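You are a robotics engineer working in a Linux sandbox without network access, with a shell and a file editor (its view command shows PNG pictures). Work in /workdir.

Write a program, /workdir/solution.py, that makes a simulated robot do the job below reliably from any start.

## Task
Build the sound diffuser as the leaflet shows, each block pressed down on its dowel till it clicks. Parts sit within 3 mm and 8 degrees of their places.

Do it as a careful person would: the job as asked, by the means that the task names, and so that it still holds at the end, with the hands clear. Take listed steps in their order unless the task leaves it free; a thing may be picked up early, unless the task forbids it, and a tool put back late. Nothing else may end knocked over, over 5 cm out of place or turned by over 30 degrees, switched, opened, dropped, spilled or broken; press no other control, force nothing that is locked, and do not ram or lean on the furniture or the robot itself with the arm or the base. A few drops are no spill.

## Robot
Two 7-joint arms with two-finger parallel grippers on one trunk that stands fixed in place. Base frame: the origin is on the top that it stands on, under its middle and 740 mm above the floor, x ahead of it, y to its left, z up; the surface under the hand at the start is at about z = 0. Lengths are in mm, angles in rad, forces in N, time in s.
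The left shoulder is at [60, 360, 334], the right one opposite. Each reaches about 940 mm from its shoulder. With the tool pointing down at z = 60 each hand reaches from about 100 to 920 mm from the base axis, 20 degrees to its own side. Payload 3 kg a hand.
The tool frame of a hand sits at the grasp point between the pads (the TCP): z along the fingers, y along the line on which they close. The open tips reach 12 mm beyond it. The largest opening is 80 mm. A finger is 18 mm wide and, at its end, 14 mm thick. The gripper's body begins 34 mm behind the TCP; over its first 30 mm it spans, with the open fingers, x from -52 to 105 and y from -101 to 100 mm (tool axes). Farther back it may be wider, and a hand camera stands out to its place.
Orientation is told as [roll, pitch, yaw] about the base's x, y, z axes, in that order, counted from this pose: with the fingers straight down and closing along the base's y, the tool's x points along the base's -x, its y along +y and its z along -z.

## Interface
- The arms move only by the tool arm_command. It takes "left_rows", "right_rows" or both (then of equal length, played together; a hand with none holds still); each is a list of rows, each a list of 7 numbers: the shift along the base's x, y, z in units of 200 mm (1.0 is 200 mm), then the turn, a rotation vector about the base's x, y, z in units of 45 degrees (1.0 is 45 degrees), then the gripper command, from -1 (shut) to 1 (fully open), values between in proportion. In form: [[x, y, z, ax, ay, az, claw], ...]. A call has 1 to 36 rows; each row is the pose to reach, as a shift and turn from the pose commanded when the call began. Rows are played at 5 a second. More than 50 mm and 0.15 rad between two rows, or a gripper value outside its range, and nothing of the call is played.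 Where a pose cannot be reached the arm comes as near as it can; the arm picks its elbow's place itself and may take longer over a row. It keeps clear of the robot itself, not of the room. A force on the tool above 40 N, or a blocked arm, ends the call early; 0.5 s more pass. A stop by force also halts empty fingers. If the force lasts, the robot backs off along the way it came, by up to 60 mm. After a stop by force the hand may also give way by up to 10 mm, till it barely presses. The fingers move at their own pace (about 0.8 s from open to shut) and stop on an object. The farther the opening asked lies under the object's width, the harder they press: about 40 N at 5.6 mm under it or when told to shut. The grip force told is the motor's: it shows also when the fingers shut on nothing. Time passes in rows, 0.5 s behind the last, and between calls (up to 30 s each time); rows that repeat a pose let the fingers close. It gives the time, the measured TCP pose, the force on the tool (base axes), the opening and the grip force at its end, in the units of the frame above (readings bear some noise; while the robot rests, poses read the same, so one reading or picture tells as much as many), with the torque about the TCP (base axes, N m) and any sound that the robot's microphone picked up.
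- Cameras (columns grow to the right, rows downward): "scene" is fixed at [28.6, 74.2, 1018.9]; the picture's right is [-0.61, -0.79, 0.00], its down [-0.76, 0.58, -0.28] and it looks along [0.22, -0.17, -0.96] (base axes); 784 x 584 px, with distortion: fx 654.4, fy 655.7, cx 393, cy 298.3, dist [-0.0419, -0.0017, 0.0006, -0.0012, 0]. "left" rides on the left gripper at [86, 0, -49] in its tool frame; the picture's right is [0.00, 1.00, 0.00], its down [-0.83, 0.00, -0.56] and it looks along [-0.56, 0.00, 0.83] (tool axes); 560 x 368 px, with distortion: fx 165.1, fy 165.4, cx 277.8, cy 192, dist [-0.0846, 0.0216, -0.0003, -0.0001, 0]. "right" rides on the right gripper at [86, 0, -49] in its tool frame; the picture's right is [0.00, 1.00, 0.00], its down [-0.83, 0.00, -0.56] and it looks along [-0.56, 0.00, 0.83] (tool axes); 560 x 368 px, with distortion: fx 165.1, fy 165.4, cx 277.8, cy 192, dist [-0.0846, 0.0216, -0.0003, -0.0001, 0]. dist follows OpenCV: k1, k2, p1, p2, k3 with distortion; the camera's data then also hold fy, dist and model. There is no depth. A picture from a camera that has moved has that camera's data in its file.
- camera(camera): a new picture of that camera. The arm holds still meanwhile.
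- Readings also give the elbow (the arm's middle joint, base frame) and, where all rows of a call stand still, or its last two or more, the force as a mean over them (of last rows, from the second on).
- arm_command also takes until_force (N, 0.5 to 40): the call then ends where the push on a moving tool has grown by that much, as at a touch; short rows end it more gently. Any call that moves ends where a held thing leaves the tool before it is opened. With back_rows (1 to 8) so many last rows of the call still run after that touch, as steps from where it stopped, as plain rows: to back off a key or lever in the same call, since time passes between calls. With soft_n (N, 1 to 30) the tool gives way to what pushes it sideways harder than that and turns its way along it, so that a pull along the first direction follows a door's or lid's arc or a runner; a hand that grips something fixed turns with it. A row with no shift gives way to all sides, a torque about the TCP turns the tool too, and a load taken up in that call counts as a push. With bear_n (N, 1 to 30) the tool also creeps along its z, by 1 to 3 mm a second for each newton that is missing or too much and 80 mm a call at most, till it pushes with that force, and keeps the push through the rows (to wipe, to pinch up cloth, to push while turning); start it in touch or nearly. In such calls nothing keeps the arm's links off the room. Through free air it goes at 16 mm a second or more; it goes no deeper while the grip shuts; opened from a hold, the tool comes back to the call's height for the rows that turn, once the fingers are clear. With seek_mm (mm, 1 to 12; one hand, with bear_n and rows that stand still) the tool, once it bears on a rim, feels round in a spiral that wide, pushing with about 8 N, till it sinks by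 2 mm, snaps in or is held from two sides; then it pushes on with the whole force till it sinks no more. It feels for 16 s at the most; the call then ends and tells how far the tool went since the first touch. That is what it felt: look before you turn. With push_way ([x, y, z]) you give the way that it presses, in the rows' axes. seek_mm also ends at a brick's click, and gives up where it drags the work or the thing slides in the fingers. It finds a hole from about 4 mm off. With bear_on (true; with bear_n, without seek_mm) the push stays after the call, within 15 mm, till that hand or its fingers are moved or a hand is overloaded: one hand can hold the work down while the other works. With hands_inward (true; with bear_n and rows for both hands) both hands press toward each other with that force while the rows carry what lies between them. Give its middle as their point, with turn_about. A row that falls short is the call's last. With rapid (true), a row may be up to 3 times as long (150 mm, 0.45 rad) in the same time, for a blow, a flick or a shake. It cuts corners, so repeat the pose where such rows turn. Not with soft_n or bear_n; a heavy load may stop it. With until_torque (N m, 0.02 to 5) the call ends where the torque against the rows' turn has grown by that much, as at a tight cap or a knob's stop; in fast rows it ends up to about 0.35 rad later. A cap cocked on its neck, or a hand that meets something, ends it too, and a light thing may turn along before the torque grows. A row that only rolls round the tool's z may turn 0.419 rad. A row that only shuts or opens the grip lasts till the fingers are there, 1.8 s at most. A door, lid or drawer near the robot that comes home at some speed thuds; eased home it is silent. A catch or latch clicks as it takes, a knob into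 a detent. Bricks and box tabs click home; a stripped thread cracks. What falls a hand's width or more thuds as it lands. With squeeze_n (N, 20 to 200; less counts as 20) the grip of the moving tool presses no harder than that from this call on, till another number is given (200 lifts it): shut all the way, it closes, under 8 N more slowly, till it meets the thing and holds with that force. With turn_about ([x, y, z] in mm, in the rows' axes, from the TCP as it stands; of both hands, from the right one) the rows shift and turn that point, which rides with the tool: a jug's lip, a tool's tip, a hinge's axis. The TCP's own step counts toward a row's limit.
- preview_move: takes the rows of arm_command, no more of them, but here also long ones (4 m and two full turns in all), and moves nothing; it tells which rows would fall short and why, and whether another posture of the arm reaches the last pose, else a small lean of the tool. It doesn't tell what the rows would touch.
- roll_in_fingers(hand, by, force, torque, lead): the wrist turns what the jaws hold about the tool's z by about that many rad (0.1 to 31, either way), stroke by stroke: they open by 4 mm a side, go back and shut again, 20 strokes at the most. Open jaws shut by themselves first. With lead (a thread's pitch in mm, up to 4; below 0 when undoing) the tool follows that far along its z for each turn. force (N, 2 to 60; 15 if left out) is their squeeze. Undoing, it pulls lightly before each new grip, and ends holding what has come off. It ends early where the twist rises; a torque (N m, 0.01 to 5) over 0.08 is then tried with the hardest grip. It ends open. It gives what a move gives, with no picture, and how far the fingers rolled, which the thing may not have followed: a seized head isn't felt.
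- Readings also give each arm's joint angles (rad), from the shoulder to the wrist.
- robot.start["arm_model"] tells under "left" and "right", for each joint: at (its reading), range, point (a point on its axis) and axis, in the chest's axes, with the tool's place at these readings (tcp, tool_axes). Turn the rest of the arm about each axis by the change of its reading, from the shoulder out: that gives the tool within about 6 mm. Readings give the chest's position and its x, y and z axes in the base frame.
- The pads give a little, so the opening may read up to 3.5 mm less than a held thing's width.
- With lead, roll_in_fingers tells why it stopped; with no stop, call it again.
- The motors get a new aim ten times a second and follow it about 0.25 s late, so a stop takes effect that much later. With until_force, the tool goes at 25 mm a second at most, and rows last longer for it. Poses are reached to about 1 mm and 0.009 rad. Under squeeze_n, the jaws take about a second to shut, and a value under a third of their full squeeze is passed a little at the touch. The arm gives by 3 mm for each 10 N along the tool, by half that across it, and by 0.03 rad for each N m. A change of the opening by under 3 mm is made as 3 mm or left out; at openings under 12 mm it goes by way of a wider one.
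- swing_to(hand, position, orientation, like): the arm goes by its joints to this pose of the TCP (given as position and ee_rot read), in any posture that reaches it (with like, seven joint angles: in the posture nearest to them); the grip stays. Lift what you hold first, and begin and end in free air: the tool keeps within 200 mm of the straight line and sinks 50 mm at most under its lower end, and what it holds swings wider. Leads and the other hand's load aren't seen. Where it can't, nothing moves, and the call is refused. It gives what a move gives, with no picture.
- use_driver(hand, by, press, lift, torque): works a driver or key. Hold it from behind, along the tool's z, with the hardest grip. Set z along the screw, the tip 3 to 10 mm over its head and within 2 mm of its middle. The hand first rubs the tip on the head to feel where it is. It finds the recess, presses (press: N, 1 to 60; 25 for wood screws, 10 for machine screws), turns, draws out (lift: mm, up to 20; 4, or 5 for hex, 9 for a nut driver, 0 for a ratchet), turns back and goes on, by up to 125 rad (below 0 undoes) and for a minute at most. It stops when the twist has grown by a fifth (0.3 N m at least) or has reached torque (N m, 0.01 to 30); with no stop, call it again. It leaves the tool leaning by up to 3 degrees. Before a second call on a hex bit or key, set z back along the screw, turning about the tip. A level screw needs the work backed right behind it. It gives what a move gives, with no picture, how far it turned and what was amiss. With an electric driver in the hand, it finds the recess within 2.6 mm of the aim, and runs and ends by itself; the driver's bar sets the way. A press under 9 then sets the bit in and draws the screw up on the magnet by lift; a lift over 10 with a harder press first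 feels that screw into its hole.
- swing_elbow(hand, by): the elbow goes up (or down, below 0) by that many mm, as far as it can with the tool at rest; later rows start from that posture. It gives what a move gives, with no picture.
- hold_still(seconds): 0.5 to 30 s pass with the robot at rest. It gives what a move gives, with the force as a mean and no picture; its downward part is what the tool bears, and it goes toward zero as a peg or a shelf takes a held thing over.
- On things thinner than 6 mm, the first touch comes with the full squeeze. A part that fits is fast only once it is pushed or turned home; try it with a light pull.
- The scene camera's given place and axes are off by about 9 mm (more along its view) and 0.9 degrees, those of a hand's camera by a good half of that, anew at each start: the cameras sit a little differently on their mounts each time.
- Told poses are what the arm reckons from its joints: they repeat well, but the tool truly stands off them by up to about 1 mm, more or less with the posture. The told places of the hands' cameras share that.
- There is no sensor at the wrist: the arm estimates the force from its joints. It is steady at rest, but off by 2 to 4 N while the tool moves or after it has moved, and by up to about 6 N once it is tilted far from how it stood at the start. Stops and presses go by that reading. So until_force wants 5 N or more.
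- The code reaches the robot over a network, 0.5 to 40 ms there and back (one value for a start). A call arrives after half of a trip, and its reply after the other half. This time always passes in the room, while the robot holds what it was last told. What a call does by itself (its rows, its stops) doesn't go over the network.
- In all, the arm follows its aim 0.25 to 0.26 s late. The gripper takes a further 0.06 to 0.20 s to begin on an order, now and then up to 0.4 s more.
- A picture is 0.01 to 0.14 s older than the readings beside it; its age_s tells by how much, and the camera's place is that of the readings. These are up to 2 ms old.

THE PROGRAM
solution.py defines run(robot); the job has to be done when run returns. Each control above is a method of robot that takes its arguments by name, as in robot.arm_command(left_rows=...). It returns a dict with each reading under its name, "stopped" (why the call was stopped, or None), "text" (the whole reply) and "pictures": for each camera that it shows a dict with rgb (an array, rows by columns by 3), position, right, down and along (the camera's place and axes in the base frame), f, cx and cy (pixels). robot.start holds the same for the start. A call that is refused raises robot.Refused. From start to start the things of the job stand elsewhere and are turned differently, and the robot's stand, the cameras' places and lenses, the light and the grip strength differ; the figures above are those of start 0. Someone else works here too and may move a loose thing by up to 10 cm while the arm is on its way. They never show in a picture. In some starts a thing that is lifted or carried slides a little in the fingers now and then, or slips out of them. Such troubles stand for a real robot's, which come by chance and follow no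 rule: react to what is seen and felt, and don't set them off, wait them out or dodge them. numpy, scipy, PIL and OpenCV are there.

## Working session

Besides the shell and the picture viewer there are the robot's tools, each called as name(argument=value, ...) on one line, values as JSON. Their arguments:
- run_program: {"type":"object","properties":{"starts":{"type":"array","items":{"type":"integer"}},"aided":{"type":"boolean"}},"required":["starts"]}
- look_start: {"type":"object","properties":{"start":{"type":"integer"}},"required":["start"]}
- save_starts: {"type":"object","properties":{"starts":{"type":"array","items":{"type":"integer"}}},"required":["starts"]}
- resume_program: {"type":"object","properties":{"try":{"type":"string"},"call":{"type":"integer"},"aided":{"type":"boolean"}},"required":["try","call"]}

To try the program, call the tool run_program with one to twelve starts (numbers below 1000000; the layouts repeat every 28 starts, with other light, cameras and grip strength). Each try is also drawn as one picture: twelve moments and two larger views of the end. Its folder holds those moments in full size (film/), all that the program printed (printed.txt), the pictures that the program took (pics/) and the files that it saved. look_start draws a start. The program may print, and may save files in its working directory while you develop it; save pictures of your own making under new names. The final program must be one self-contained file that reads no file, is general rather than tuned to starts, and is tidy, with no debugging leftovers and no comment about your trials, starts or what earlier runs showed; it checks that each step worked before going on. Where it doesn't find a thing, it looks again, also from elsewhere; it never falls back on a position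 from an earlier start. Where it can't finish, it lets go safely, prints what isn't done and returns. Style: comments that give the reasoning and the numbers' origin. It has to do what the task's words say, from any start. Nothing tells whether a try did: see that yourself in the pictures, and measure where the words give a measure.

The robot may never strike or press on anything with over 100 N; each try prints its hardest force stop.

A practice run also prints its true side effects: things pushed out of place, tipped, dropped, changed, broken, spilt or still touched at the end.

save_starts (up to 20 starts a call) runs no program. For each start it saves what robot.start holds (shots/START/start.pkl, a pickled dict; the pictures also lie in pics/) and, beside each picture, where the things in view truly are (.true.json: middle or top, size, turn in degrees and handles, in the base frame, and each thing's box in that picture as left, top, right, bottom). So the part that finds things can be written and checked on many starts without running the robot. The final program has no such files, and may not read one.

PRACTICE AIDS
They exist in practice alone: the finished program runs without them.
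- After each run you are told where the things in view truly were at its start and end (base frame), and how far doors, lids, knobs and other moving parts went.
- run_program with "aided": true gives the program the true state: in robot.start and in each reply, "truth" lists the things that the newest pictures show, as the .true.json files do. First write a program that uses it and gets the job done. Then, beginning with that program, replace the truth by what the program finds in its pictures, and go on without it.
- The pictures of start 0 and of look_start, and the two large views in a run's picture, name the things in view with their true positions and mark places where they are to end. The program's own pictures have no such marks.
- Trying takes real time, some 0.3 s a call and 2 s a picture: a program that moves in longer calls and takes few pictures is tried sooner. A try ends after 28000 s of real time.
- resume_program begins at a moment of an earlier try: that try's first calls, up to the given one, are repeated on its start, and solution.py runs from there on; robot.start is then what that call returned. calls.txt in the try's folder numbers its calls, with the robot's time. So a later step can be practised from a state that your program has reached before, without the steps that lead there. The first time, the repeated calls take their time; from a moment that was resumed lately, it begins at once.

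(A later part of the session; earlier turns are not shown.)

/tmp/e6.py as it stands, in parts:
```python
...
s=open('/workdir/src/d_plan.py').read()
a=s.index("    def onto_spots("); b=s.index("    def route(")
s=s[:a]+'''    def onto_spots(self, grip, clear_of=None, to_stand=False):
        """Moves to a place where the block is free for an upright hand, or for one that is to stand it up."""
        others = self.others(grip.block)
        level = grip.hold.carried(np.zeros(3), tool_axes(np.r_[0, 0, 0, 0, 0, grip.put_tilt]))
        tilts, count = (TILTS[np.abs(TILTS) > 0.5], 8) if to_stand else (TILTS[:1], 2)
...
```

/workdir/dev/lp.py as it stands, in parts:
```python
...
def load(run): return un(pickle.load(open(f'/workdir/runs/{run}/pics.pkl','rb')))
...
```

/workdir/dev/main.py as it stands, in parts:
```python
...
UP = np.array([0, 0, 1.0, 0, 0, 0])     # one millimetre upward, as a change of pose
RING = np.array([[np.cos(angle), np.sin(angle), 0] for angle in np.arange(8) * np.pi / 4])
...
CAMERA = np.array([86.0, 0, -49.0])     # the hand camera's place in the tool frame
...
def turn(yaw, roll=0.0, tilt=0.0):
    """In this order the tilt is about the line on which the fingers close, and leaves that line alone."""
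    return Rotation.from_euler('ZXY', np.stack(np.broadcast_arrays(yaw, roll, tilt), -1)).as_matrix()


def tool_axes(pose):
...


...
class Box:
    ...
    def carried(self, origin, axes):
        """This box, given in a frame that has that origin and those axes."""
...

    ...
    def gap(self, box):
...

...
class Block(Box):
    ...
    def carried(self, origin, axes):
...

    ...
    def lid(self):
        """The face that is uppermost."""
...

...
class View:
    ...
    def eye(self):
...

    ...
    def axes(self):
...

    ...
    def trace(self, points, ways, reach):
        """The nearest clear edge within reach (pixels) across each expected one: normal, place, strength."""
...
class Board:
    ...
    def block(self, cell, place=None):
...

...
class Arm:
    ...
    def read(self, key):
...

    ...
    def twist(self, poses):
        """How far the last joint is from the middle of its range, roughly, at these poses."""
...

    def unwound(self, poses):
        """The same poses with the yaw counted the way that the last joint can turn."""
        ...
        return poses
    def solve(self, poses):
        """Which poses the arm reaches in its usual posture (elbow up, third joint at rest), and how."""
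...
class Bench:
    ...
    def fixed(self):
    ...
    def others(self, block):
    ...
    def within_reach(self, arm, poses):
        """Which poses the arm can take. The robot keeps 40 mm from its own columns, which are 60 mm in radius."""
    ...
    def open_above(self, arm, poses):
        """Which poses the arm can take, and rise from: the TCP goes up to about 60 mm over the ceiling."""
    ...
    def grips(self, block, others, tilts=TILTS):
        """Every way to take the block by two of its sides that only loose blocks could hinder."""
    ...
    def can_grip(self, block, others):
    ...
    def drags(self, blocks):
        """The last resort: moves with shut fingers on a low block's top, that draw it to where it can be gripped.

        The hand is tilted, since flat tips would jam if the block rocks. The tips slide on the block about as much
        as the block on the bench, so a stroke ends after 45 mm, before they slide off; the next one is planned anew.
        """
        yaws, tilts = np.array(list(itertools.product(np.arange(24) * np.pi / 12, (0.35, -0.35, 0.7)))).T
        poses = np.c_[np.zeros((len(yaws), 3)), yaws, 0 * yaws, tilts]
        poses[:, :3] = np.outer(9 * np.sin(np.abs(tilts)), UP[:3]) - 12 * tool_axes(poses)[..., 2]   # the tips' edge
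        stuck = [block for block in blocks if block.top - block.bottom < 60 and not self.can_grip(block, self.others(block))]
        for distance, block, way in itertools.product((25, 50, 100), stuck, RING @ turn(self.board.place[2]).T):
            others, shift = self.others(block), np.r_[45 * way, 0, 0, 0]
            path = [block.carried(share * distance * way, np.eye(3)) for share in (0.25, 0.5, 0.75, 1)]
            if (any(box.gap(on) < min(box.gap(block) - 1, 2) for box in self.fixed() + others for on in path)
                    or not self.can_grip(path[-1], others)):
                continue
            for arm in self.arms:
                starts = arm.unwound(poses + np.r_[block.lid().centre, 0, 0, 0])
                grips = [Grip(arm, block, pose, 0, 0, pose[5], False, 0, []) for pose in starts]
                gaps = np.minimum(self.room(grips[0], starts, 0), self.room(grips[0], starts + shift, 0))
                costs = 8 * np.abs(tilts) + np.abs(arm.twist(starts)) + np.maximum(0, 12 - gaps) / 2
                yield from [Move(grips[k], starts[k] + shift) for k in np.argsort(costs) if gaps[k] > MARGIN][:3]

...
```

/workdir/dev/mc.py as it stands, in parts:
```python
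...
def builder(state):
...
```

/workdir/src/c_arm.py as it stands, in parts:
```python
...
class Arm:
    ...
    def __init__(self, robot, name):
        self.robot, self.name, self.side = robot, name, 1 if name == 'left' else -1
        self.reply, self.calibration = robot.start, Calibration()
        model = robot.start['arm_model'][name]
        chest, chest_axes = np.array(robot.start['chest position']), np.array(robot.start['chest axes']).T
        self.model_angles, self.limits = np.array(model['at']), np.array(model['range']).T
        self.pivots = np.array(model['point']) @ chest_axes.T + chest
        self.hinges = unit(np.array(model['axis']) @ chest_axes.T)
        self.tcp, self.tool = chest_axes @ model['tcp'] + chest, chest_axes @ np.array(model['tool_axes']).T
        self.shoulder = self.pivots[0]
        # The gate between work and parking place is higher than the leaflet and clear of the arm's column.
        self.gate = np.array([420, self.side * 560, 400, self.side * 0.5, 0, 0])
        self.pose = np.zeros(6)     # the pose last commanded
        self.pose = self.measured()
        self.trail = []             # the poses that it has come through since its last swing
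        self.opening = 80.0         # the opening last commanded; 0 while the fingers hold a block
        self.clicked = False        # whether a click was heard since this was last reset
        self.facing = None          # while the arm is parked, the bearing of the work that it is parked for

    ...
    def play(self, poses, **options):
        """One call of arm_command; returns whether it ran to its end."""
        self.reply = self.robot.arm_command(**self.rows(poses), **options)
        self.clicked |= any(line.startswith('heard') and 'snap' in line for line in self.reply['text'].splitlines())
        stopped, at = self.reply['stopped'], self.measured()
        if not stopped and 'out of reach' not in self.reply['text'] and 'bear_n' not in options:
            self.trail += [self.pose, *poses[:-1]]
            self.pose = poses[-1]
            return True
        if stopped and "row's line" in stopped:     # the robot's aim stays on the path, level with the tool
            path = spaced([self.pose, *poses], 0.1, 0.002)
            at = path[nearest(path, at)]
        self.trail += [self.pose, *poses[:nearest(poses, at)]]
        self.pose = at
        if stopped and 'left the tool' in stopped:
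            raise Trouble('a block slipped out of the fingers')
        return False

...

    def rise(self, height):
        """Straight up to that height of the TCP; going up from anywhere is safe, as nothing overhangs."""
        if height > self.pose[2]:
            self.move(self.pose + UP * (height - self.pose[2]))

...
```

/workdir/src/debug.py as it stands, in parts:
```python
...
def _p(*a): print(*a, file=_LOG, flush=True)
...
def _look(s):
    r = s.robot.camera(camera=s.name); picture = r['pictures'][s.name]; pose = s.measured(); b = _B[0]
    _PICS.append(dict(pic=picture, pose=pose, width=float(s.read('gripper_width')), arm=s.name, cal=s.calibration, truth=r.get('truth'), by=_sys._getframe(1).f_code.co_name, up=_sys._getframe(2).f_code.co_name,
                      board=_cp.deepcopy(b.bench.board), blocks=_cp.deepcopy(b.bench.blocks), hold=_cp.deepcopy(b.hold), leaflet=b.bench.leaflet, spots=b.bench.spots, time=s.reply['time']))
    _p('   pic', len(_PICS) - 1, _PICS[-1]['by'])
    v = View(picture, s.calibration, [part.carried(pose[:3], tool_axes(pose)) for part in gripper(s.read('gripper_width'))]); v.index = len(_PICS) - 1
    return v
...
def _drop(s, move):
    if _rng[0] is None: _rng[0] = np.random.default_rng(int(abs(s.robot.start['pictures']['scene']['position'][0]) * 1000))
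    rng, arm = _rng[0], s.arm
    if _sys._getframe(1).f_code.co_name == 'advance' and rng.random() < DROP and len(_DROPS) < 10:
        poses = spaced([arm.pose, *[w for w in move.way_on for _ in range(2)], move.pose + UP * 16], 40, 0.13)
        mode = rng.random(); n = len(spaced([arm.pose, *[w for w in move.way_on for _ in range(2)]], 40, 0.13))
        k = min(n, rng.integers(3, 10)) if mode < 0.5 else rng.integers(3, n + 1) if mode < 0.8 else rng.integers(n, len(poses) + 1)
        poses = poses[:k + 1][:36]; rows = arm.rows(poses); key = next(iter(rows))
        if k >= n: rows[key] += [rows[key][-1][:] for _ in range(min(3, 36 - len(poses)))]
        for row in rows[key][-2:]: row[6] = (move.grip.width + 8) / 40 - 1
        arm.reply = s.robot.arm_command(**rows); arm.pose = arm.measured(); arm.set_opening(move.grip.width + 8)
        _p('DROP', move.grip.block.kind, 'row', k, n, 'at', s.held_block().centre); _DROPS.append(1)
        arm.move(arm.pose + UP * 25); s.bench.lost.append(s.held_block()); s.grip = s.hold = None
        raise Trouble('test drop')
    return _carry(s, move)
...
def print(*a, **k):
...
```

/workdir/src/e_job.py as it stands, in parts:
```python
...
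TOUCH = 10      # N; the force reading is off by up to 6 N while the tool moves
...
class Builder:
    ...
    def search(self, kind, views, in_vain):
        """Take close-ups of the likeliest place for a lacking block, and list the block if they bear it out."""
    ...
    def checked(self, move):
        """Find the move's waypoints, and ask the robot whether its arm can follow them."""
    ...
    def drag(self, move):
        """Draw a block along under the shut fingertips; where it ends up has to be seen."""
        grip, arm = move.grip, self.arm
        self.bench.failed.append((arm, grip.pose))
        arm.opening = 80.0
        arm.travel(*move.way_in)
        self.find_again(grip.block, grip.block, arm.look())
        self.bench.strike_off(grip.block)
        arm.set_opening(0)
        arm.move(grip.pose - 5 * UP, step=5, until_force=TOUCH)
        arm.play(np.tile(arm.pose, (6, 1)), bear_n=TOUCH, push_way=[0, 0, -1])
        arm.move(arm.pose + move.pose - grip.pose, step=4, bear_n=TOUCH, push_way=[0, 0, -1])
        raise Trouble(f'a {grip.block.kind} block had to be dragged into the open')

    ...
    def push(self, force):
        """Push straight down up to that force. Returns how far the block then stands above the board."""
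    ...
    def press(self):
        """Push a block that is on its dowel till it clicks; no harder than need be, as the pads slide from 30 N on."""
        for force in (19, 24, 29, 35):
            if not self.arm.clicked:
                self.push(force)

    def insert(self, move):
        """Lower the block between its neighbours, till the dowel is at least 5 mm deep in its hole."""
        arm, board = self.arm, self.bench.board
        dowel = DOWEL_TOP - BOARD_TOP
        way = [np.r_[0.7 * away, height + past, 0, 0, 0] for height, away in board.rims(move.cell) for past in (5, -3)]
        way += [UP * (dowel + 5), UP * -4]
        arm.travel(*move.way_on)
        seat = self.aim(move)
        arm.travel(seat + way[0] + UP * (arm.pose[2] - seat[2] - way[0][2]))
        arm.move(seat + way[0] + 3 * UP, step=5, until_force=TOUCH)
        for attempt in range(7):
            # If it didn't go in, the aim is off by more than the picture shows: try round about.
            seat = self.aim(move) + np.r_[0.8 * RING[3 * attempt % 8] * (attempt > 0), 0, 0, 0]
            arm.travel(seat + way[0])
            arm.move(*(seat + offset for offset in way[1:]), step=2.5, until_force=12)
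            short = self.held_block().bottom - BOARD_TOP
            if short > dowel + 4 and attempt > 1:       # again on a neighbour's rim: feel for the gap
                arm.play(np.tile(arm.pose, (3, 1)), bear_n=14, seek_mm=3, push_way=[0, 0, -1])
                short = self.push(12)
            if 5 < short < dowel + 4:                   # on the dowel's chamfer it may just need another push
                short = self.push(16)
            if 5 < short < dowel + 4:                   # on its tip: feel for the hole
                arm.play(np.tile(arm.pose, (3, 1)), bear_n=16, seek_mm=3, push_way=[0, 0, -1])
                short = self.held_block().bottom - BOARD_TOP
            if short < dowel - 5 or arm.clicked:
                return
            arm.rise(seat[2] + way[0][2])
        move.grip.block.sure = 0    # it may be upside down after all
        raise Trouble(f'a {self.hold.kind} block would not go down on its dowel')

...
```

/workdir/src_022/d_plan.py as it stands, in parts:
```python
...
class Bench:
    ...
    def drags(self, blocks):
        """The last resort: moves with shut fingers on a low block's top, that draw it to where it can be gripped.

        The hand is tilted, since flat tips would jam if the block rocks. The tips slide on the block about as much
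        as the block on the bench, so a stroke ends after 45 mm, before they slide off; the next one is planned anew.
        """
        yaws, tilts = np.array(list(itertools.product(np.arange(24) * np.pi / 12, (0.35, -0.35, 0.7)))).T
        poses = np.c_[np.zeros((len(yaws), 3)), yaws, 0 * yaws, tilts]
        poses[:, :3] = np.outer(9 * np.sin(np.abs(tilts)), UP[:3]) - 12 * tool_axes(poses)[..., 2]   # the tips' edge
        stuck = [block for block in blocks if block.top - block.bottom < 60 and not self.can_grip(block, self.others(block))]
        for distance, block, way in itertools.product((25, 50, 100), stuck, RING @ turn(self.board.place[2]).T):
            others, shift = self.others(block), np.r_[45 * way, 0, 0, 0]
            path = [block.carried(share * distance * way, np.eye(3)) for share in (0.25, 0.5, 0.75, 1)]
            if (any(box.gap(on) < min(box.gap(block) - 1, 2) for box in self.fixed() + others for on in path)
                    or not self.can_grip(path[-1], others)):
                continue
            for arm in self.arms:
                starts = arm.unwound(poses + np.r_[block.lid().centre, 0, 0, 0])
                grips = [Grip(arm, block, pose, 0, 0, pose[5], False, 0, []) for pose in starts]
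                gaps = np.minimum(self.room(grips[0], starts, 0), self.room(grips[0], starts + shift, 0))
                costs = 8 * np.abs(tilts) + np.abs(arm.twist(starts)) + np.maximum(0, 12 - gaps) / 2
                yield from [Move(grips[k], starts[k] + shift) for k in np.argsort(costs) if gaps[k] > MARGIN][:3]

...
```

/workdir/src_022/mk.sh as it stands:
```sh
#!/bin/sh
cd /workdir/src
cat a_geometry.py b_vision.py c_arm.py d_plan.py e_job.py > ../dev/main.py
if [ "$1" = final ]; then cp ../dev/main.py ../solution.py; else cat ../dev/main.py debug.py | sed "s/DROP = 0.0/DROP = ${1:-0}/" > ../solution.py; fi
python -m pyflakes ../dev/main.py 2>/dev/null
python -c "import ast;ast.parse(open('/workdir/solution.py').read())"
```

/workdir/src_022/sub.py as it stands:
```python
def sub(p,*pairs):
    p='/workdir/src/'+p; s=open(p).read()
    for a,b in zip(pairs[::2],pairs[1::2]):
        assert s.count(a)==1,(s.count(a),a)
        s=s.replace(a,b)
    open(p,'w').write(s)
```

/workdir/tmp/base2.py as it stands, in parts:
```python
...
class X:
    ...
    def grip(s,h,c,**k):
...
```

```bash
cd /workdir; cat > dev/cl.py <<'E'
import re,glob,sys,numpy as np,collections
for pat in sys.argv[1:]:
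    R=collections.defaultdict(list); Z=[]
    for f in sorted(glob.glob(f'runs/{pat}*/trace.txt')):
        for l in open(f):
            if 'heard: snap' in l:
                k=re.search(r"\{(.*?)[,}]",l); F=[float(x) for x in re.search(r" F \[([^\]]*)\]",l)[1].split()]
                R[(k[1] if k else '')+' LIMIT'*('limit' in l)].append(F[2])
            m=re.match(r"  BIAS \w+ (\w+) tilt \S+ kin \[([^\]]*)\]",l)
            if m: Z.append(float(m[2].split()[2]))
    print(pat,'slides',np.histogram(Z,[-9,1,2,3,4,9])[0])
    for k,v in sorted(R.items()): print('  ',k,len(v),'Fz pct',np.percentile(v,[0,5,25,50,75,100]).round(1))
E
python dev/cl.py 02[0-3] 024; grep -n "give way\|gave way\|backed" -r runs/024_start60/calls.txt | head -3; python - <<'E'
import re
L=open('/workdir/runs/024_start60/trace.txt').read().split('\n')
for l in L:
    if 'until_force' in l and re.search(r"until_force': (19|24|29|35)",l): print(re.sub(' +',' ',l).replace("the force on the tool changed by as much as was asked; the",'')[:60],re.sub(' +',' ',l[l.index('{'):]).replace("the force on the tool changed by as much as was asked; the",'').replace("until_force","uf")[:130])
E
```

```text
02[0-3] slides [295  22  17  11   4]
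    1 Fz pct [-0.2 -0.2 -0.2 -0.2 -0.2 -0.2]
   'bear_n': 16 24 Fz pct [-5.3 -0.2  0.6  1.5  2.1  4.1]
   'bear_n': 16 LIMIT 1 Fz pct [1.3 1.3 1.3 1.3 1.3 1.3]
   'until_force': 12 20 Fz pct [-5.6 -5.1 -4.3 -3.8 -2.4  0.3]
   'until_force': 16 18 Fz pct [-7.5 -6.5 -4.9 -2.9 -1.6  0.2]
   'until_force': 16 LIMIT 1 Fz pct [4.6 4.6 4.6 4.6 4.6 4.6]
   'until_force': 26 259 Fz pct [-7.6 -4.5 -1.6  0.4  1.8 31. ]
   'until_force': 26 LIMIT 23 Fz pct [-4.9 -3.4 -1.9  0.7  2.2  3.9]
   'until_force': 34 2 Fz pct [1.9 2.  2.4 2.8 3.3 3.8]
   'until_force': 34 LIMIT 1 Fz pct [2.1 2.1 2.1 2.1 2.1 2.1]
024 slides [48  4  3  1  1]
   'bear_n': 16 4 Fz pct [1.8 1.8 1.8 2.  2.5 3.4]
   'until_force': 12 7 Fz pct [-4.2 -4.1 -3.6 -2.7 -2.4 -1.2]
   'until_force': 16 2 Fz pct [-3.4 -3.4 -3.3 -3.2 -3.2 -3.1]
   'until_force': 19 23 Fz pct [-9.1 -7.3 -2.9 -0.6  2.3 32.1]
   'until_force': 24 20 Fz pct [-3.9 -3.2 -1.1  0.4  1.3  5.4]
   'until_force': 29 1 Fz pct [3.2 3.2 3.2 3.2 3.2 3.2]
 177.8 l 14 [ 305.54 -153.05 30.7 -3.12 -0. -0.01] {'until_f {'uf': 19} err [ 0.06 -0.25 16.1 -0.12] F [-0.8 0.9 2.3] w 37.4 row 8 (left): F 
 180.0 l 14 [ 305.54 -153.05 30.68 -3.12 -0. -0.01] {'until_ {'uf': 24} err [-0.14 -0.05 15.02 -0.12] F [-1.6 1.6 -0.4] w 37.4 row 8 (left): F ['heard: snap']
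 268.4 r 14 [263.44 3.01 31.57 1.59 -0. -0.01] {'until_force {'uf': 19} err [ 0.26 0.19 15.83 -0.14] F [-1.2 0.7 1.7] w 37.4 row 8 (right):  
 270.5 r 14 [263.44 3.01 31.27 1.59 -0. -0.01] {'until_force {'uf': 24} err [ 0.06 0.09 14.73 -0.03] F [-1.3 0.3 -0.7] w 37.4 row 8 (right):  ['heard: snap']
 319.0 r 14 [226.12 -76.62 30.55 1.59 -0. -0.01] {'until_for {'uf': 19} err [-0.12 0.02 14.85 0.12] F [-1. -1. 2.8] w 37.4 row 6 (right):  ['heard: snap']
 647.7 r 14 [342.13 -74.48 31.13 1.59 -0. -0.01] {'until_for {'uf': 19} err [ 0.77 0.08 16.37 0.14] F [-1.3 1. 1.6] w 37.4 row 7 (right):  
 649.8 r 14 [342.13 -74.48 31.04 1.59 -0. -0.01] {'until_for {'uf': 24} err [ 0.47 -0.12 15.16 0.14] F [-2. -0.1 1.8] w 37.4 row 8 (right):  ['heard: snap']
 854.4 r 14 [ 343.76 -152.19 49.53 1.59 -0. -0.01] {'until_f {'uf': 19} err [ 0.44 -0.61 14.77 0.04] F [-9.9 -5.7 32.1] w 37.4 row 5 (right):  ['heard: snap']
 923.9 l 14 [ 224.92 -117.49 49.19 -3.12 -0. -0.01] {'until_ {'uf': 19} err [ 0.18 -0.11 15.71 0.02] F [-1.3 3.3 5.6] w 37.4 row 7 (left): F 
 926.0 l 14 [ 224.92 -117.49 49.26 -3.12 -0. -0.01] {'until_ {'uf': 24} err [-0.42 0.29 14.64 -0.15] F [-0.9 -0.3 -3.2] w 37.4 row 8 (left): F ['heard: snap']
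 994.0 r 13 [340.92 -6.15 56.57 1.59 -0. 0. ] {'until_force' {'uf': 19} err [ 0.38 0.35 15.23 0. ] F [-3. -0.5 5.6] w 37.0 row 6 (right):  
 996.0 r 13 [340.92 -6.15 56.57 1.59 -0. 0. ] {'until_force' {'uf': 24} err [ 0.58 0.05 13.93 0. ] F [-1.4 -0.7 1.2] w 37.0 row 8 (right):  ['heard: snap']
 1119.5 r 13 [263.31 -38.95 74.89 1.59 -0. -0. ] {'until_for {'uf': 19} err [ 0.49 0.75 15.41 0.16] F [-0.2 -0.8 4.8] w 37.7 row 4 (right):  
 1121.3 r 13 [263.31 -38.95 74.76 1.59 -0. -0. ] {'until_for {'uf': 24} err [ 0.49 0.55 14.34 0.22] F [-2.2 0.2 5.4] w 37.7 row 7 (right):  ['heard: snap']
 1209.8 l 13 [ 266.5 -157.29 74.02 -1.55 -0. -0. ] {'until_f {'uf': 19} err [ 0. -0.81 14.48 -0.08] F [-1. -1.5 -2.5] w 37.7 row 8 (left): F ['heard: snap']
 1247.2 l 14 [341.89 -40.2 99.61 -1.55 0. -0. ] {'until_forc {'uf': 19} err [ 0.51 -0.9 15.59 0.05] F [-0.3 0.4 1.8] w 37.7 row 8 (left): F 
 1249.2 l 13 [341.89 -40.2 99.76 -1.55 0. -0. ] {'until_forc {'uf': 24} err [-0.09 0.1 14.14 0.33] F [-1.2 1. -0.2] w 37.7 row 8 (left): F ['heard: snap']
 1299.7 l 14 [224.04 -3.42 99.57 -1.55 -0. 0. ] {'until_forc {'uf': 19} err [-0.34 -0.08 14.33 0.01] F [-0.8 -0.6 -6. ] w 37.7 row 6 (left): F ['heard: snap']
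 1336.6 l 13 [264.19 -79.61 99.11 -1.55 -0. 0. ] {'until_for {'uf': 19} err [ 0.31 -0.79 14.89 0.06] F [ 0.7 -1.6 -1.1] w 37.7 row 8 (left): F 
 1338.9 l 13 [264.19 -79.61 99.12 -1.55 -0. 0. ] {'until_for {'uf': 24} err [-0.39 -0.29 13.78 -0.06] F [-0.3 1.4 -1.1] w 37.7 row 9 (left): F ['heard: snap']
 1377.5 l 14 [ 303.92 -116.59 99.44 -1.55 0. 0. ] {'until_fo {'uf': 19} err [-0.22 -0.91 14.36 0.07] F [ 1.2 -1.3 -0.6] w 37.7 row 9 (left): F ['heard: snap']
 1427.8 r 13 [ 226.72 -145.61 98.8 1.59 0. 0.25] {'until_for {'uf': 19} err [-0.22 0.11 14.1 -0.13] F [ 1.4 3.6 -9.1] w 37.7 row 6 (right):  ['heard: snap']
```

```bash
cd /workdir/dev; sed -n 1,60p mc.py; grep -A4 "^ *854.4 r" ../runs/024_start60/trace.txt | sed 's/  */ /g' | cut -c1-170; tail -n 300 ../runs/024_start43/trace.txt | grep -v "follow\|pic \| err " | tail -12 | cut -c1-300
```

```text
from o1 import *
import copy
def builder(state):
    B=Builder(Fake); b=B.bench; b.board,b.leaflet,b.blocks,b.spots=copy.deepcopy(state[:4])
    for a in B.arms: a.can_follow=lambda w:True; a.facing=0
    def use(arm,work=None):
        if arm is not B.arm: B.arms[0].facing=B.arms[1].facing=0; arm.facing=None; B.arm=arm; arm.pose=np.array([420,arm.side*560,400,arm.side*.5,0,0])
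    B.use=use; B.look_for_hole=lambda b:0; B.txt=[]
    def carry(m):
        g=m.grip; b.blocks.remove(g.block); d='%s%s(%d,%d)%d'%(g.arm.name[0].upper(),g.block.kind[0],*g.block.centre[:2],round(np.degrees(g.pose[5])))
        if m.cell is None:
            n=g.hold.carried(m.pose[:3],tool_axes(m.pose)); b.blocks.append(n); B.txt.append(d+'>(%d,%d%s)%d%s'%(*n.centre[:2],'^'*int(n.bottom>20),round(np.degrees(m.pose[5])),'' if g.upright else 'L'))
            b.shunned+=[g.block]*(not g.upright)
            if g.block is B.track: B.track=n
        else:
            b.board.seated.add(m.cell); B.txt.append(d)
            if g.block is B.track: B.track=None
        g.arm.pose=m.way_on[-1]
    B.pick=lambda m:0; B.carry=carry; B.track=None
    def shove(m):
        k=m.grip.block; sh=(m.pose-m.grip.pose)[:3]; n=k.carried(sh,np.eye(3)); b.blocks=b.others(k)+[n]; B.txt.append('DRAG%s%s%.2f'%(m.grip.arm.name[0],sh[:2].round(),m.pose[5]))
        if k is B.track: B.track=n
        raise Trouble('drag')
    B.drag=shove
    return B
def kind_of(B): return next((k for k in HEIGHT if B.bench.board.open_cells(k)),None)
def states(s):
    f=f'../data/states{s}.pkl'
    if os.path.exists(f): return pickle.load(open(f,'rb'))
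    B=builder(pickle.load(open(f'../data/bench/{s}.pkl','rb'))); b=B.bench; out=[]
    while kind_of(B) and len(out)<30:
        out.append(copy.deepcopy((b.board,b.leaflet,b.blocks,b.spots)))
        try: B.advance(kind_of(B))
        except Trouble: print('STUCK'); break
    print(s,len(out),*[t for t in B.txt if '>' in t],flush=True); pickle.dump(out,open(f,'wb')); return out
def case(s,seed):
    S=states(s); rng=np.random.default_rng([s,seed]); B=builder(S[rng.integers(len(S))]); b=B.bench; kind=kind_of(B)
    blk=rng.choice([x for x in b.blocks if x.kind==kind]); b.blocks.remove(blk)
    while True:
        tilt=rng.choice([0,np.pi/2,np.pi],p=[.45,.3,.25] if kind=='pale' else [.15,.75,.1])
        xy=blk.centre[:2]+(b.board.place[:2]-blk.centre[:2])*rng.uniform(0,1)+rng.normal(0,45,2)
        n=Block(kind,[*xy,0],turn(rng.uniform(0,6.3),0,tilt),sure=2); n.centre[2]=2-n.bottom
        under=[o for o in b.board.blocks()+[b.board.slab(34)] if o.gap(Box(n.centre,n.half*2+400*(np.abs(n.axes[2])>.9),n.axes))<0]
        if under:
            top=max(o.top for o in under)
            if not any(o.top>top-1 and o.distance(np.r_[xy,top-1])<3 for o in under): continue
            n.centre[2]+=top-2+.2
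        if all(o.gap(n)>0 for o in b.solids()+MAST) and all(np.linalg.norm(xy-a.shoulder[:2])>135 for a in B.arms): break
    b.blocks.append(n); B.track=n
    return B,n
if __name__=='__main__':
  for s in map(int,sys.argv[2:]):
    for seed in range(*map(int,sys.argv[1].split(':'))):
        B,n=case(s,seed); t=time.time(); res='ok'; k=len(B.bench.board.seated)
        while B.track is not None:
            if len(B.txt)>10: res='LOOP'; break
            try: B.advance(kind_of(B))
            except Trouble as e:
                if str(e)!='drag': res='STUCK' ; break
        print(s,seed,res,n.kind,n.centre.round(),'ULD'[int(round(1-n.axes[2,2]))],k,'%ds'%(time.time()-t),*B.txt,flush=True)
 854.4 r 14 [ 343.76 -152.19 49.53 1.59 -0. -0.01] {'until_force': 19} err [ 0.44 -0.61 14.77 0.04] F [-9.9 -5.7 32.1] w 37.4 row 5 (right): the force on the tool changed
 pic 96 _let
 search 15 [277.49 -76.05 0.57] 0.59 0.2s
 BIAS right honey tilt -0.01 kin [-0.59 -0.88 -0.89] pic [-0.63 -0.93 -0.71] 0.71
 856.0 r 1 [ 343.76 -152.19 64.31 1.59 -0. -0.01] err [ 0.64 -0.51 -0.11 0.09] F [-0.2 1.5 2.6] w 40.3 
  search 15 [276.44 -64.99  -0.2 ] 0.53 0.2s
  board [276.44 -64.99  -0.2 ] True 0.2s
  lost []
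STOCK [0, 0, 0, 0] 4 1s d(361,-327,51)0.69/3.3 d(359,210,54)0.67/3.7 d(375,137,54)0.59/6.2 d(344,284,54)0.58/2.4 d(361,-400,53)0.55/1.8 r(301,121,41)0.75/8.2 r(360,-250,40)0.70/5.4 r(285,-400,40)0.63/1.4 h(286,195,29)0.75/4.8 h(271,268,29)0.73/2.6 h(210,-400,27)0.73/1.5 h(286,-249,29)0.67/3.9 h(107,
TROUBLE no pale block can be taken
TROUBLE the pale blocks could not all be put on
   swing left [-2.08  0.4   0.51  1.5   0.    1.3   0.  ] [-2.03  0.39  0.45  1.5   0.03  1.3  -0.02] None
  search 15 [276.22 -64.75  -0.17] 0.54 0.1s
  board [276.22 -64.75  -0.17] True 0.2s
  seated 9 True 0.65
  seated 10 True 0.78
  seated 17 True 0.56
```

```bash
cd /workdir/dev; sed -n 1,30p o1.py | cut -c1-200; cat > t3.py <<'E'
from mc import *
import lp
P=lp.load('024_start43'); p=P[-4]
B=builder((p['board'],p['leaflet'],p['blocks'],p['spots'])); b=B.bench
k=[x for x in b.blocks if x.kind=='pale'][0]; print(k.centre,k.axes.round(2).tolist(),[a.shoulder for a in B.arms])
print('grips',len(b.grips(k,b.others(k))))
for d in (25,50,100):
    print(d,[(len(b.grips(k.carried(d*w,np.eye(3)),b.others(k))),b.can_grip(k.carried(d*w,np.eye(3)),b.others(k)),[round(min(box.gap(k.carried(s*d*w,np.eye(3))) for box in b.fixed()+b.others(k) for s in (.25,.5,.75,1)))]) for w in RING])
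yaws, tilts = np.array(list(itertools.product(np.arange(24) * np.pi / 12, (0.35, -0.35, 0.7)))).T
poses = np.c_[np.zeros((len(yaws), 3)), yaws, 0 * yaws, tilts]
poses[:, :3] = np.outer(9 * np.sin(np.abs(tilts)), UP[:3]) - 12 * tool_axes(poses)[..., 2]
arm=B.arms[0]; st=arm.unwound(poses+np.r_[k.lid().centre,0,0,0])
print('solve',arm.solve(st)[0].reshape(24,3).T*1); print('reach',b.within_reach(arm,st).reshape(24,3).T*1); print('open',b.open_above(arm,st).reshape(24,3).T*1)
ms=list(b.drags([k])); print(len(ms))
for m in ms[:6]: print(m.grip.pose,m.pose,B.checked(m),m.way_on is None,m.way_in is None)
E
python t3.py; grep PREVIEW ../runs/024_start43/trace.txt | tail -3 | cut -c1-500
```

```text
import sys,time,pickle,os
os.environ['OMP_NUM_THREADS']=os.environ['OPENBLAS_NUM_THREADS']='1'
from main import *; from data import *
cv2.setNumThreads(1)
np.set_printoptions(precision=1,suppress=True,linewidth=170)
class Fake:
    class Refused(Exception): pass
    start=pickle.load(open('/workdir/shots/0/start.pkl','rb'))
def mkview(l,arm):
    arm.reply=l['read']; pose=arm.measured()
    return View(l['pic'],arm.calibration,[p.carried(pose[:3],tool_axes(pose)) for p in gripper(80)])
def setup(s):
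    B=Builder(Fake); L=log(s); views=[]; t=[time.time()]
    for k,arm in enumerate(B.arms):
        own=[mkview(L[8*k+i],arm) for i in range(1,8)]
        count,place=max((find_dowels(v) for v in own[1:4]),key=lambda f:f[0])
        place=calibrate(own[1:],place); views+=own
        arm.reply=L[8*(1-k)+3]['read']
    t.append(time.time())
    B.bench.board=Board(place); lf=read_leaflet(views); t.append(time.time())
    ok=B.suits_dowels(lf[0],views); B.bench.board.design,B.bench.leaflet=lf[0],[lf[1]]
    B.list_blocks(views); full=not any(B.bench.lacks(k) for k in HEIGHT); extra=''; B.search=lambda k,v,iv: iv.append(0); B.use=lambda *a:0; B.look_from=lambda *a:[]; B.survey(views)
    t.append(time.time())
    d=''.join((k or '-')[0] for k in lf[0]); T=full_truth(s); err=[]
    for k,c,y,tl in T:
        e=min([np.linalg.norm(b.centre-c) for b in B.bench.blocks if b.kind==k] or [99]); err.append(e)
    bl=B.bench.blocks
    print(s,d=='hdprhr-hdpprd-rdhphd',ok,full,extra,len(bl),'err %.1f'%max(err),'minscore',*['%.2f'%min([b.score for b in bl if b.kind==k] or [0]) for k in HEIGHT],'sure',np.array([b.sure*(1 if b.axes
    return B,views
if __name__=='__main__':
[ 98.33 246.65  11.78] [[-0.93, 0.38, 0.0], [0.38, 0.93, 0.0], [0.0, 0.0, -1.0]] [array([  60.13, -359.91,  334.  ]), array([ 60.27, 360.09, 334.  ])]
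grips 0
25 [(16, False, [78]), (0, False, [80]), (0, False, [79]), (0, False, [75]), (0, False, [70]), (0, False, [64]), (16, True, [54]), (20, True, [71])]
50 [(16, False, [79]), (0, False, [86]), (0, False, [84]), (0, False, [76]), (0, False, [72]), (0, False, [64]), (18, True, [34]), (20, False, [67])]
100 [(18, False, [30]), (16, False, [46]), (0, False, [94]), (0, False, [87]), (0, False, [82]), (12, True, [66]), (18, False, [5]), (24, False, [60])]
solve [[1 1 1 1 1 1 1 1 1 1 1 1 1 1 1 1 1 1 0 0 0 1 1 1]
 [0 1 1 1 1 1 1 1 1 1 1 1 1 1 1 1 1 1 1 1 1 0 0 0]
 [1 1 1 1 1 1 1 1 1 1 1 1 1 1 1 1 1 0 0 0 0 1 1 1]]
reach [[0 0 0 0 0 0 0 0 0 0 0 0 0 0 0 0 0 0 0 0 0 0 0 0]
 [0 0 0 0 0 0 0 0 0 0 0 0 0 0 0 0 0 0 0 0 0 0 0 0]
 [0 0 0 0 0 0 0 0 0 0 0 0 0 0 0 0 0 0 0 0 0 0 0 0]]
open [[0 0 0 0 0 0 0 0 0 0 0 0 0 0 0 0 0 0 0 0 0 0 0 0]
 [0 0 0 0 0 0 0 0 0 0 0 0 0 0 0 0 0 0 0 0 0 0 0 0]
 [0 0 0 0 0 0 0 0 0 0 0 0 0 0 0 0 0 0 0 0 0 0 0 0]]
0
   PREVIEW right [[169.8, 136.54, 276.86, 1.57, 0.0, 0.18], [270.0, 136.54, 276.86, 1.57, 0.0, 0.18], [267.15, 295.4, 221.39, 1.05, 0.0, 0.44]] [ 0.67  0.05  0.7   2.13 -0.07  1.14 -0.16] rt: row 3 (row 3: the arm would meet the other arm; short by 30.0 mm and 0.105 rad; no clear posture reaches the last pose from here; it does with the tool turned by [0.244, 0
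```

```bash
cd /workdir/src; python - <<'E'
from sub import sub
sub('d_plan.py',
"""        yaws, tilts = np.array(list(itertools.product(np.arange(24) * np.pi / 12, (0.35, -0.35, 0.7)))).T
""",
"""        yaws, tilts, aheads = np.array(list(itertools.product(
            np.arange(24) * np.pi / 12, (0.35, -0.35, -0.6, 0.7, 1.05), (0, 10)))).T
""",
"""                starts = arm.unwound(poses + np.r_[block.lid().centre, 0, 0, 0])
""",
"""                starts = arm.unwound(poses + np.r_[block.lid().centre, 0, 0, 0])
                starts[:, :3] -= aheads[:, None] * turn(yaws)[:, :, 0] * np.sign(tilts)[:, None] * -1
""",
"""                costs = 8 * np.abs(tilts) + np.abs(arm.twist(starts)) + np.maximum(0, 12 - gaps) / 2
""",
"""                costs = 8 * np.abs(tilts) + aheads / 3 + np.abs(arm.twist(starts)) + np.maximum(0, 12 - gaps) / 2
""")
E
./mk.sh; cd ../dev; python - <<'E'
from main import *
print(tool_axes(np.array([0,0,0,0,0,.5]))[:,2], tool_axes(np.array([0,0,0,0,0,.5]))@CAMERA)
E
python t3.py | tail -8
```

```text
[-0.47942554  0.         -0.87758256] [-51.98024893   0.          84.23214185]
 [0 0 0 0 0 0 0 0 0 0 0 0 0 0 0 0 0 0 0 0 0 0 0 0]]
19
[110.19 234.79  39.26   2.36   0.    -0.6 ] [110.03 189.79  39.26   2.36   0.    -0.6 ] True False False
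[105.69 239.29  38.05  -0.79   0.     1.05] [105.53 194.29  38.05  -0.79   0.     1.05] True False False
[103.53 237.64  38.05  -1.05   0.     1.05] [103.38 192.64  38.05  -1.05   0.     1.05] True False False
[105.69 239.29  38.05  -0.79   0.     1.05] [105.53 194.29  38.05  -0.79   0.     1.05] True False False
[101.72 240.78  39.26   2.09   0.    -0.6 ] [133.43 208.85  39.26   2.09   0.    -0.6 ] True False False
[110.19 234.79  39.26   2.36   0.    -0.6 ] [141.9  202.86  39.26   2.36   0.    -0.6 ] True False False
```

```bash
cd /workdir/src; python - <<'E'
from sub import sub
sub('d_plan.py',
"""                starts[:, :3] -= aheads[:, None] * turn(yaws)[:, :, 0] * np.sign(tilts)[:, None] * -1
""","",
"""   # the tips' edge
""",
"""   # the tips' edge
        poses[:, :3] += (aheads * np.sign(tilts))[:, None] * turn(yaws)[..., 0]     # near a column, off the middle
""")
sub('c_arm.py',
"""        self.clicked |= any(line.startswith('heard') and 'snap' in line for line in self.reply['text'].splitlines())
""",
"""        heard = ' '.join(line for line in self.reply['text'].splitlines() if line.startswith('heard'))
        self.clicked = (self.clicked or 'snap' in heard) and 'pop' not in heard
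""",
"""        self.clicked = False        # whether a click was heard since this was last reset
""",
"""        self.clicked = False        # whether a catch was heard to snap in, and not to pop out again since
""",
"""    def rise(self, height):
""",
"""    def bear(self, force, **options):
        \"\"\"Push straight down with that force for a moment.\"\"\"
        self.play(np.tile(self.pose, (3, 1)), bear_n=force, push_way=[0, 0, -1], **options)

    def rise(self, height):
""")
sub('e_job.py',
"""        for force in (19, 24, 29, 35):
            if not self.arm.clicked:
                self.push(force)
""",
"""        # A push that ends by a force stop backs off so far that it tugs at the catch; bearing down ends at rest.
        for force in (22, 26, 30):
            self.arm.bear(TOUCH if self.arm.clicked else force)
            if self.arm.clicked:
                return
        self.push(35)
        self.arm.bear(TOUCH)
""",
"arm.play(np.tile(arm.pose, (3, 1)), bear_n=14, seek_mm=3, push_way=[0, 0, -1])", "arm.bear(14, seek_mm=3)",
"arm.play(np.tile(arm.pose, (3, 1)), bear_n=16, seek_mm=3, push_way=[0, 0, -1])", "arm.bear(16, seek_mm=3)",
"arm.play(np.tile(arm.pose, (6, 1)), bear_n=TOUCH, push_way=[0, 0, -1])", "arm.bear(TOUCH)")
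sub('debug.py', "picture = r['pictures'][s.name]; pose", "picture = r['pictures'][s.name]; 'heard' in r['text'] and _p('CAMHEARD', r['text']); pose")
E
cat >> debug.py <<'E'
RESUME = None
if RESUME is not None:
    _i0 = Builder.__init__
    def _i2(s, r):
        _i0(s, r)
        for a in s.arms: a.facing = 0.0
    Builder.__init__ = _i2
    _lb = Builder.list_blocks
    def _lb2(s, v): s.bench.board.seated = set(RESUME); _lb(s, v)
    Builder.list_blocks = _lb2
E
./mk.sh; sed -i 's/^RESUME = None/RESUME = {9, 10, 17}/' ../solution.py; tail -3 ../runs/024_start43/calls.txt; grep -n "swing" ../runs/024_start43/calls.txt | tail -4
```

```text
362 973.6 s preview_move
363 978.3 s arm_command
364 981.9 s swing_to
144:144 324.7 s swing_to
145:145 341.0 s swing_to
186:186 412.5 s swing_to
364:364 981.9 s swing_to
```

resume_program(try="024_start43", call=364, aided=true)

```text
start 43: the program ran to its end; ended at 1832 s after 385 calls; force stops 0; side effects: none; picture: runs/025_start43/film.png
truly, at the start (base frame, mm): diffuser backboard middle [274.0, -65.0, 17.0], turned -90.0 degrees; pale wooden block middle [216.0, 213.0, 17.0], turned -73.0 degrees; pale wooden block middle [210.0, -250.0, 17.0], turned -87.0 degrees; pale wooden block middle [131.0, 167.0, 13.0], turned -171.0 degrees; pale wooden block middle [210.0, -325.0, 17.0], turned -88.0 degrees; honey wooden block middle [210.0, -400.0, 29.0], turned -89.0 degrees; honey wooden block middle [107.0, 85.0, 19.0], turned -127.0 degrees; honey wooden block middle [285.0, -250.0, 29.0], turned -86.0 degrees; honey wooden block middle [269.0, 268.0, 29.0], turned -80.0 degrees; honey wooden block middle [285.0, 195.0, 29.0], turned -80.0 degrees; red wooden block middle [285.0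, -325.0, 42.0], turned -86.0 degrees; red wooden block middle [301.0, 122.0, 42.0], turned -81.0 degrees; red wooden block middle [285.0, -400.0, 42.0], turned -89.0 degrees; red wooden block middle [360.0, -250.0, 42.0], turned -88.0 degrees; dark wooden block middle [343.0, 284.0, 54.0], turned -82.0 degrees; dark wooden block middle [360.0, -325.0, 54.0], turned -87.0 degrees
truly, at the end (base frame, mm): diffuser backboard middle [275.0, -64.0, 17.0], turned -90.0 degrees; pale wooden block middle [263.0, 14.0, 33.0], turned -180.0 degrees; pale wooden block middle [302.0, -142.0, 33.0], turned -90.0 degrees; pale wooden block middle [79.0, 229.0, 13.0], turned 147.0 degrees; pale wooden block middle [224.0, -64.0, 33.0], turned -90.0 degrees; honey wooden block middle [210.0, -400.0, 29.0], turned -89.0 degrees; honey wooden block middle [108.0, 86.0, 19.0], turned -127.0 degrees; honey wooden block middle [285.0, -250.0, 29.0], turned -86.0 degrees; honey wooden block middle [265.0, 261.0, 29.0], turned -78.0 degrees; honey wooden block middle [283.0, 188.0, 29.0], turned -78.0 degrees; red wooden block middle [465.0, 196.0, 38.0], turned -90.0 degrees; red wooden block middle [301.0, 115.0, 42.0], turned -79.0 degrees; red wooden block middle [285.0, -400.0, 42.0], turned -89.0 degrees; red wooden block middle [360.0, -250.0, 42.0], turned -88.0 degrees; dark wooden block middle [338.0, 279.0, 54.0], turned -80.0 degrees; dark wooden block middle [360.0, -325.0, 54.0], turned -87.0 degrees
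a pale block had to be dragged into the open; looking again
a pale block had to be dragged into the open; looking again
EXC!
'scene'; looking again
EXC!
'scene'; looking again
EXC!
'scene'; looking again
EXC!
'scene'; looking again
EXC!
'scene'; looking again
EXC!
'scene'; looking again
EXC!
'scene'; looking again
EXC!
'scene'; looking again
EXC!
'scene'; looking again
EXC!
'scene'; looking again
Stopping: the pale blocks could not all be put on.
EXC!
'scene'
EXC!
'scene'
Not done: honey block in row 1, column 1, dark block in row 1, column 2, pale block in row 1, column 3, red block in row 1, column 4, honey block in row 1, column 5, red block in row 2, column 1, honey block in row 2, column 3, dark block in row 2, column 4, red block in row 3, column 2, dark block in row 3, column 3, red block in row 3, column 5, dark block in row 4, column 1, honey block in row 4, column 2, honey block in row 4, column 4, dark block in row 4, column 5
```

```bash
cd /workdir; grep -B9 -A1 "TROUBLE a pale block had" runs/025_start43/trace.txt | sed 's/  */ /g' | cut -c1-230; grep -m3 "^MOVE\|PREVIEW" runs/025_start43/trace.txt | cut -c1-250; sed -i "s/int(abs(s.robot.start\['pictures'\]\['scene'\]\['position'\]\[0\]) \* 1000)/int(abs(s.robot.start['left_position'][0]) * 1000 + abs(s.bench.board.place[0]) * 1000)/" src/debug.py
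```

```text
 swing left [-1.95 0.4 0.38 1.48 0. 1.3 0. ] [-1.9 0.39 0.32 1.48 0.02 1.3 -0.01] None
 swing right [-0.51 -0.46 0. 2.36 -0. 1.24 -0.01] [-0.53 -0.46 0.02 2.36 0.01 1.24 -0.01] None
 1345.7 r 30 [110.53 233.51 154.41 2.36 0. -0.6 ] err [-0.53 0.19 -0.01 0.12] F [ 0.3 -0.1 -1.4] w 80.0 
 pic 41 drag
 follow pale [ 98.79 244.63 12.9 ] d [ 0.13 -0.74 -0.71] score 0.80 sure 4.1 
 1347.3 r 1 [110.27 233.6 154.41 2.36 -0. -0.6 ] err [ 0.13 0.2 -0.21 0.06] F [ 0.2 -0.1 -1.3] w 0.0 
 1352.9 r 24 [110.53 233.51 36.1 2.36 0. -0.6 ] {'until_force': 10} err [ 0.37 -0.01 4.4 0.15] F [ 0.5 -1.1 0.6] w 0.0 row 24 (right): the force on the tool changed by as much as was asked; the 
 1354.0 r 3 [110.52 233.51 40.53 2.36 -0. -0.6 ] {'bear_n': 10, 'push_way': [0, 0, -1]} err [ 0.38 -0.01 -0.13 0.15] F [-0.6 -3.7 10.4] w 0.0 
 1356.9 r 12 [110.94 188.5 40.4 2.36 -0. -0.6 ] {'bear_n': 10, 'push_way': [0, 0, -1]} err [ -0.34 1.3 -18. 0.59] F [-0.3 5.4 7.2] w 0.0 
TROUBLE a pale block had to be dragged into the open
 1359.3 r 5 [110.6 189.8 205. 2.37 -0.01 -0.58] err [-0.1 -0.9 -2.9 -0.65] F [ 0.3 -0.6 -1.5] w 0.0 
--
 swing left [-1.96 0.4 0.39 1.48 0. 1.3 0. ] [-1.91 0.39 0.33 1.49 0.03 1.3 -0.02] None
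 swing right [-0.51 -0.46 0. 2.36 -0. 1.24 -0.01] [-0.53 -0.46 0.01 2.36 0.01 1.24 -0.01] None
 1620.3 r 25 [111.98 234.04 158.58 -0.79 0. 1.05] err [ 0.12 0.86 -0.28 0.06] F [ 0. -2. -1.6] w 80.0 
 pic 63 drag
 follow pale [ 99.59 247.07 11.33] d [ 2.15 -1.36 -0.41] score 0.80 sure 18.9 
 1621.9 r 1 [112.04 234.47 158.44 -0.78 -0. 1.05] err [0.16 0.43 0.06 0.03] F [ 0.5 -0.9 -2.2] w 0.0 
 1627.9 r 26 [111.98 234.04 33.02 -0.79 0. 1.05] {'until_force': 10} err [0.52 0.96 5.68 0.19] F [ 0.7 -0.5 0.7] w 0.0 row 26 (right): the force on the tool changed by as much as was asked; the 
 1629.0 r 3 [111.98 234.06 38.73 -0.79 -0. 1.05] {'bear_n': 10, 'push_way': [0, 0, -1]} err [ 0.72 1.04 -0.13 0.31] F [ 0.1 -3.4 11.6] w 0.0 
 1631.9 r 12 [ 80.88 203.28 38.6 -0.78 -0. 1.06] {'bear_n': 10, 'push_way': [0, 0, -1]} err [ 1.82 2.02 0. -0.13] F [5.3 3. 8.9] w 0.0 
TROUBLE a pale block had to be dragged into the open
 1633.5 r 5 [ 82.7 205.3 205. -0.78 0.01 1.06] err [-1.7 -2.7 -3.5 -0.05] F [ 1.2 -0.3 -3.1] w 0.0 
   PREVIEW right [[330.82, 396.42, 191.88, 3.67, -0.0, 0.0], [265.32, 462.51, 160.1, 4.71, 0.0, 0.44]] [ 1.01  1.22  0.66  0.59 -0.62  1.44 -2.3 ] rt: row 3 (row 3: the arm would meet the other arm; short by 49.0 mm and 0.559 rad; no clear posture re
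   PREVIEW right [[296.24, 456.35, 160.35, 4.71, 0.0, 0.44], [276.84, 384.98, 192.06, 2.09, 0.0, 0.0]] [ 0.82  1.19  0.81  1.04 -0.81  0.75 -3.16] rt: row 2, 3, 4, 5 (row 2: the arm would meet the other arm; short by 8.0 mm and 0.279 rad; no clear po
   PREVIEW right [[296.24, 456.35, 160.35, 4.71, 0.0, 0.44], [270.0, 353.5, 192.06, 2.62, 0.0, 0.0], [245.36, 353.5, 192.06, 2.62, 0.0, 0.0]] [ 0.82  1.19  0.81  1.04 -0.81  0.75 -3.16] rt: row 2, 3, 4, 5 (row 2: the arm would meet the other arm; sho
```

```bash
cd /workdir; grep "tumbled\|STOCK\|TROUBLE\| lost" runs/025_start43/trace.txt | sed 's/  */ /g' | cut -c1-330 | head -24; grep -h "^MOVE" runs/024_start60/trace.txt | tail -1 | grep -o "cpu.*"; uptime
```

```text
 tumbled dark pics 18 n 18 [368.18 408.83 23.19] 45 -> [378.82 449.29 19.45] tilt 88 lean 28 score 0.23 10s TRUE d [ -35.82 -165.29 34.55] tilt 0
 tumbled dark pics 24 n 24 [388.36 507.46 21.5 ] 45 -> [393.88 514.91 18.19] tilt 86 lean 38 score 0.29 12s TRUE d [ -50.88 -230.91 35.81] tilt 0
 tumbled dark pics 34 n 34 [ 361.63 -400. 53.56] 45 -> [ 361.26 -399.83 54.65] tilt 0 lean 0 score 0.48 11s TRUE d [-1.26 74.83 -0.65] tilt 0
 tumbled dark pics 38 n 38 [265.32 439.45 21.06] 45 -> [301.6 489.55 33.05] tilt 90 lean 36 score 0.24 11s TRUE d [ 41.4 -205.55 20.95] tilt 0
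 tumbled dark pics 41 n 41 [ 361.62 -324.72 53.86] 45 -> [ 361.35 -325.12 54.49] tilt 0 lean 0 score 0.57 12s TRUE d [-1.35 0.12 -0.49] tilt 0
STOCK [0, 0, 0, 0] 41 137s d(359,210,54)0.64/3.9 d(343,284,54)0.61/2.4 d(375,137,53)0.61/6.2 r(286,-400,41)0.77/1.5 r(301,122,41)0.73/8.2 r(466,196,37)0.72/1.7 r(361,-249,41)0.71/5.5 h(286,195,29)0.73/4.8 h(270,268,29)0.71/2.8 h(211,-400,28)0.69/1.5 h(286,-250,29)0.68/4.2 h(107,85,18)L0.64/0.4 p(98,245,13)U0.72/4.1 d(361,-399,54
TROUBLE a pale block had to be dragged into the open
 lost [('pale', array([ 99., 245., 14.])), ('dark', array([344., 284., 54.])), ('red', array([302., 122., 42.])), ('honey', array([286., 195., 29.])), ('honey', array([270., 269., 29.]))]
 tumbled dark pics 46 n 4 [343.94 284.25 54.23] 130 -> [345.47 304.86 49.88] tilt 24 lean 24 score 0.46 11s TRUE d [ -7.47 -25.86 4.12] tilt 0
 tumbled dark pics 49 n 7 [339.59 280.84 52.32] 45 -> [339.35 279.26 54.53] tilt 0 lean 0 score 0.72 11s TRUE d [-1.35 -0.26 -0.53] tilt 0
 tumbled red pics 49 n 7 [301.53 122.01 41.57] 130 -> [302.58 115.51 41.26] tilt 0 lean 0 score 0.74 15s TRUE d [-1.58 -0.51 0.24] tilt 0
 tumbled red pics 53 n 11 [302.25 115.4 42.2 ] 45 -> [302.23 115.23 41.54] tilt 0 lean 0 score 0.74 9s TRUE d [-1.23 -0.23 -0.04] tilt 0
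 tumbled honey pics 53 n 11 [286.15 195.39 29.06] 130 -> [284.23 188.11 28.94] tilt 0 lean 0 score 0.71 13s TRUE d [-1.23 -0.11 0.06] tilt 0
 tumbled honey pics 53 n 11 [270.45 268.78 29.07] 130 -> [284.22 188.1 28.64] tilt 0 lean 0 score 0.71 14s TRUE d [-1.22 -0.1 0.36] tilt 0
 tumbled honey pics 57 n 15 [266.23 261.11 29.13] 45 -> [266.29 261.37 29.33] tilt 1 lean 1 score 0.72 8s TRUE d [-1.29 -0.37 -0.33] tilt 0
 tumbled honey pics 57 n 15 [286.15 195.39 29.06] 130 -> [284.32 188.22 29.13] tilt 0 lean 0 score 0.55 13s TRUE d [-1.32 -0.22 -0.13] tilt 0
 tumbled honey pics 57 n 15 [270.45 268.78 29.07] 130 -> [284.56 188.23 28.71] tilt 0 lean 0 score 0.53 13s TRUE d [-1.56 -0.23 0.29] tilt 0
 tumbled honey pics 61 n 19 [284.05 188.31 28.26] 45 -> [284.34 188.2 29.2 ] tilt 1 lean 1 score 0.51 9s TRUE d [-1.34 -0.2 -0.2 ] tilt 0
 tumbled pale pics 61 n 19 [ 98.67 245.37 13.61] 130 -> [ 97.39 248.24 11.65] tilt 0 lean 0 score 0.79 12s TRUE d [-0.39 -1.24 0.85] tilt 180
 tumbled pale pics 63 n 21 [ 97.61 248.03 12.56] 45 -> [ 97.44 248.44 11.74] tilt 0 lean 0 score 0.77 7s TRUE d [-0.44 -1.44 0.76] tilt 180
STOCK [0, 0, 0, 0] 21 168s d(359,210,54)0.64/3.9 d(375,137,53)0.61/6.2 r(286,-400,41)0.77/1.5 r(466,196,37)0.72/1.7 r(361,-249,41)0.71/5.5 h(211,-400,28)0.69/1.5 h(286,-250,29)0.68/4.2 h(107,85,18)L0.64/0.4 d(361,-399,54)0.48/5.0 d(361,-325,54)0.57/8.7 d(339,279,54)0.72/1.1 r(302,115,41)0.74/7.4 h(266,261,29)0.72/7.1 h(284,188,2
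TROUBLE a pale block had to be dragged into the open
 lost [('pale', array([ 97., 248., 12.]))]
 tumbled pale pics 68 n 4 [ 97.44 248.44 11.74] 130 -> [ 79.43 229.49 11.54] tilt 1 lean 1 score 0.78 8s TRUE d [-0.43 -0.49 0.96] tilt 180
cpu 391
 23:40:37 up 12:05,  0 users,  load average: 0.01, 0.23, 0.29
```

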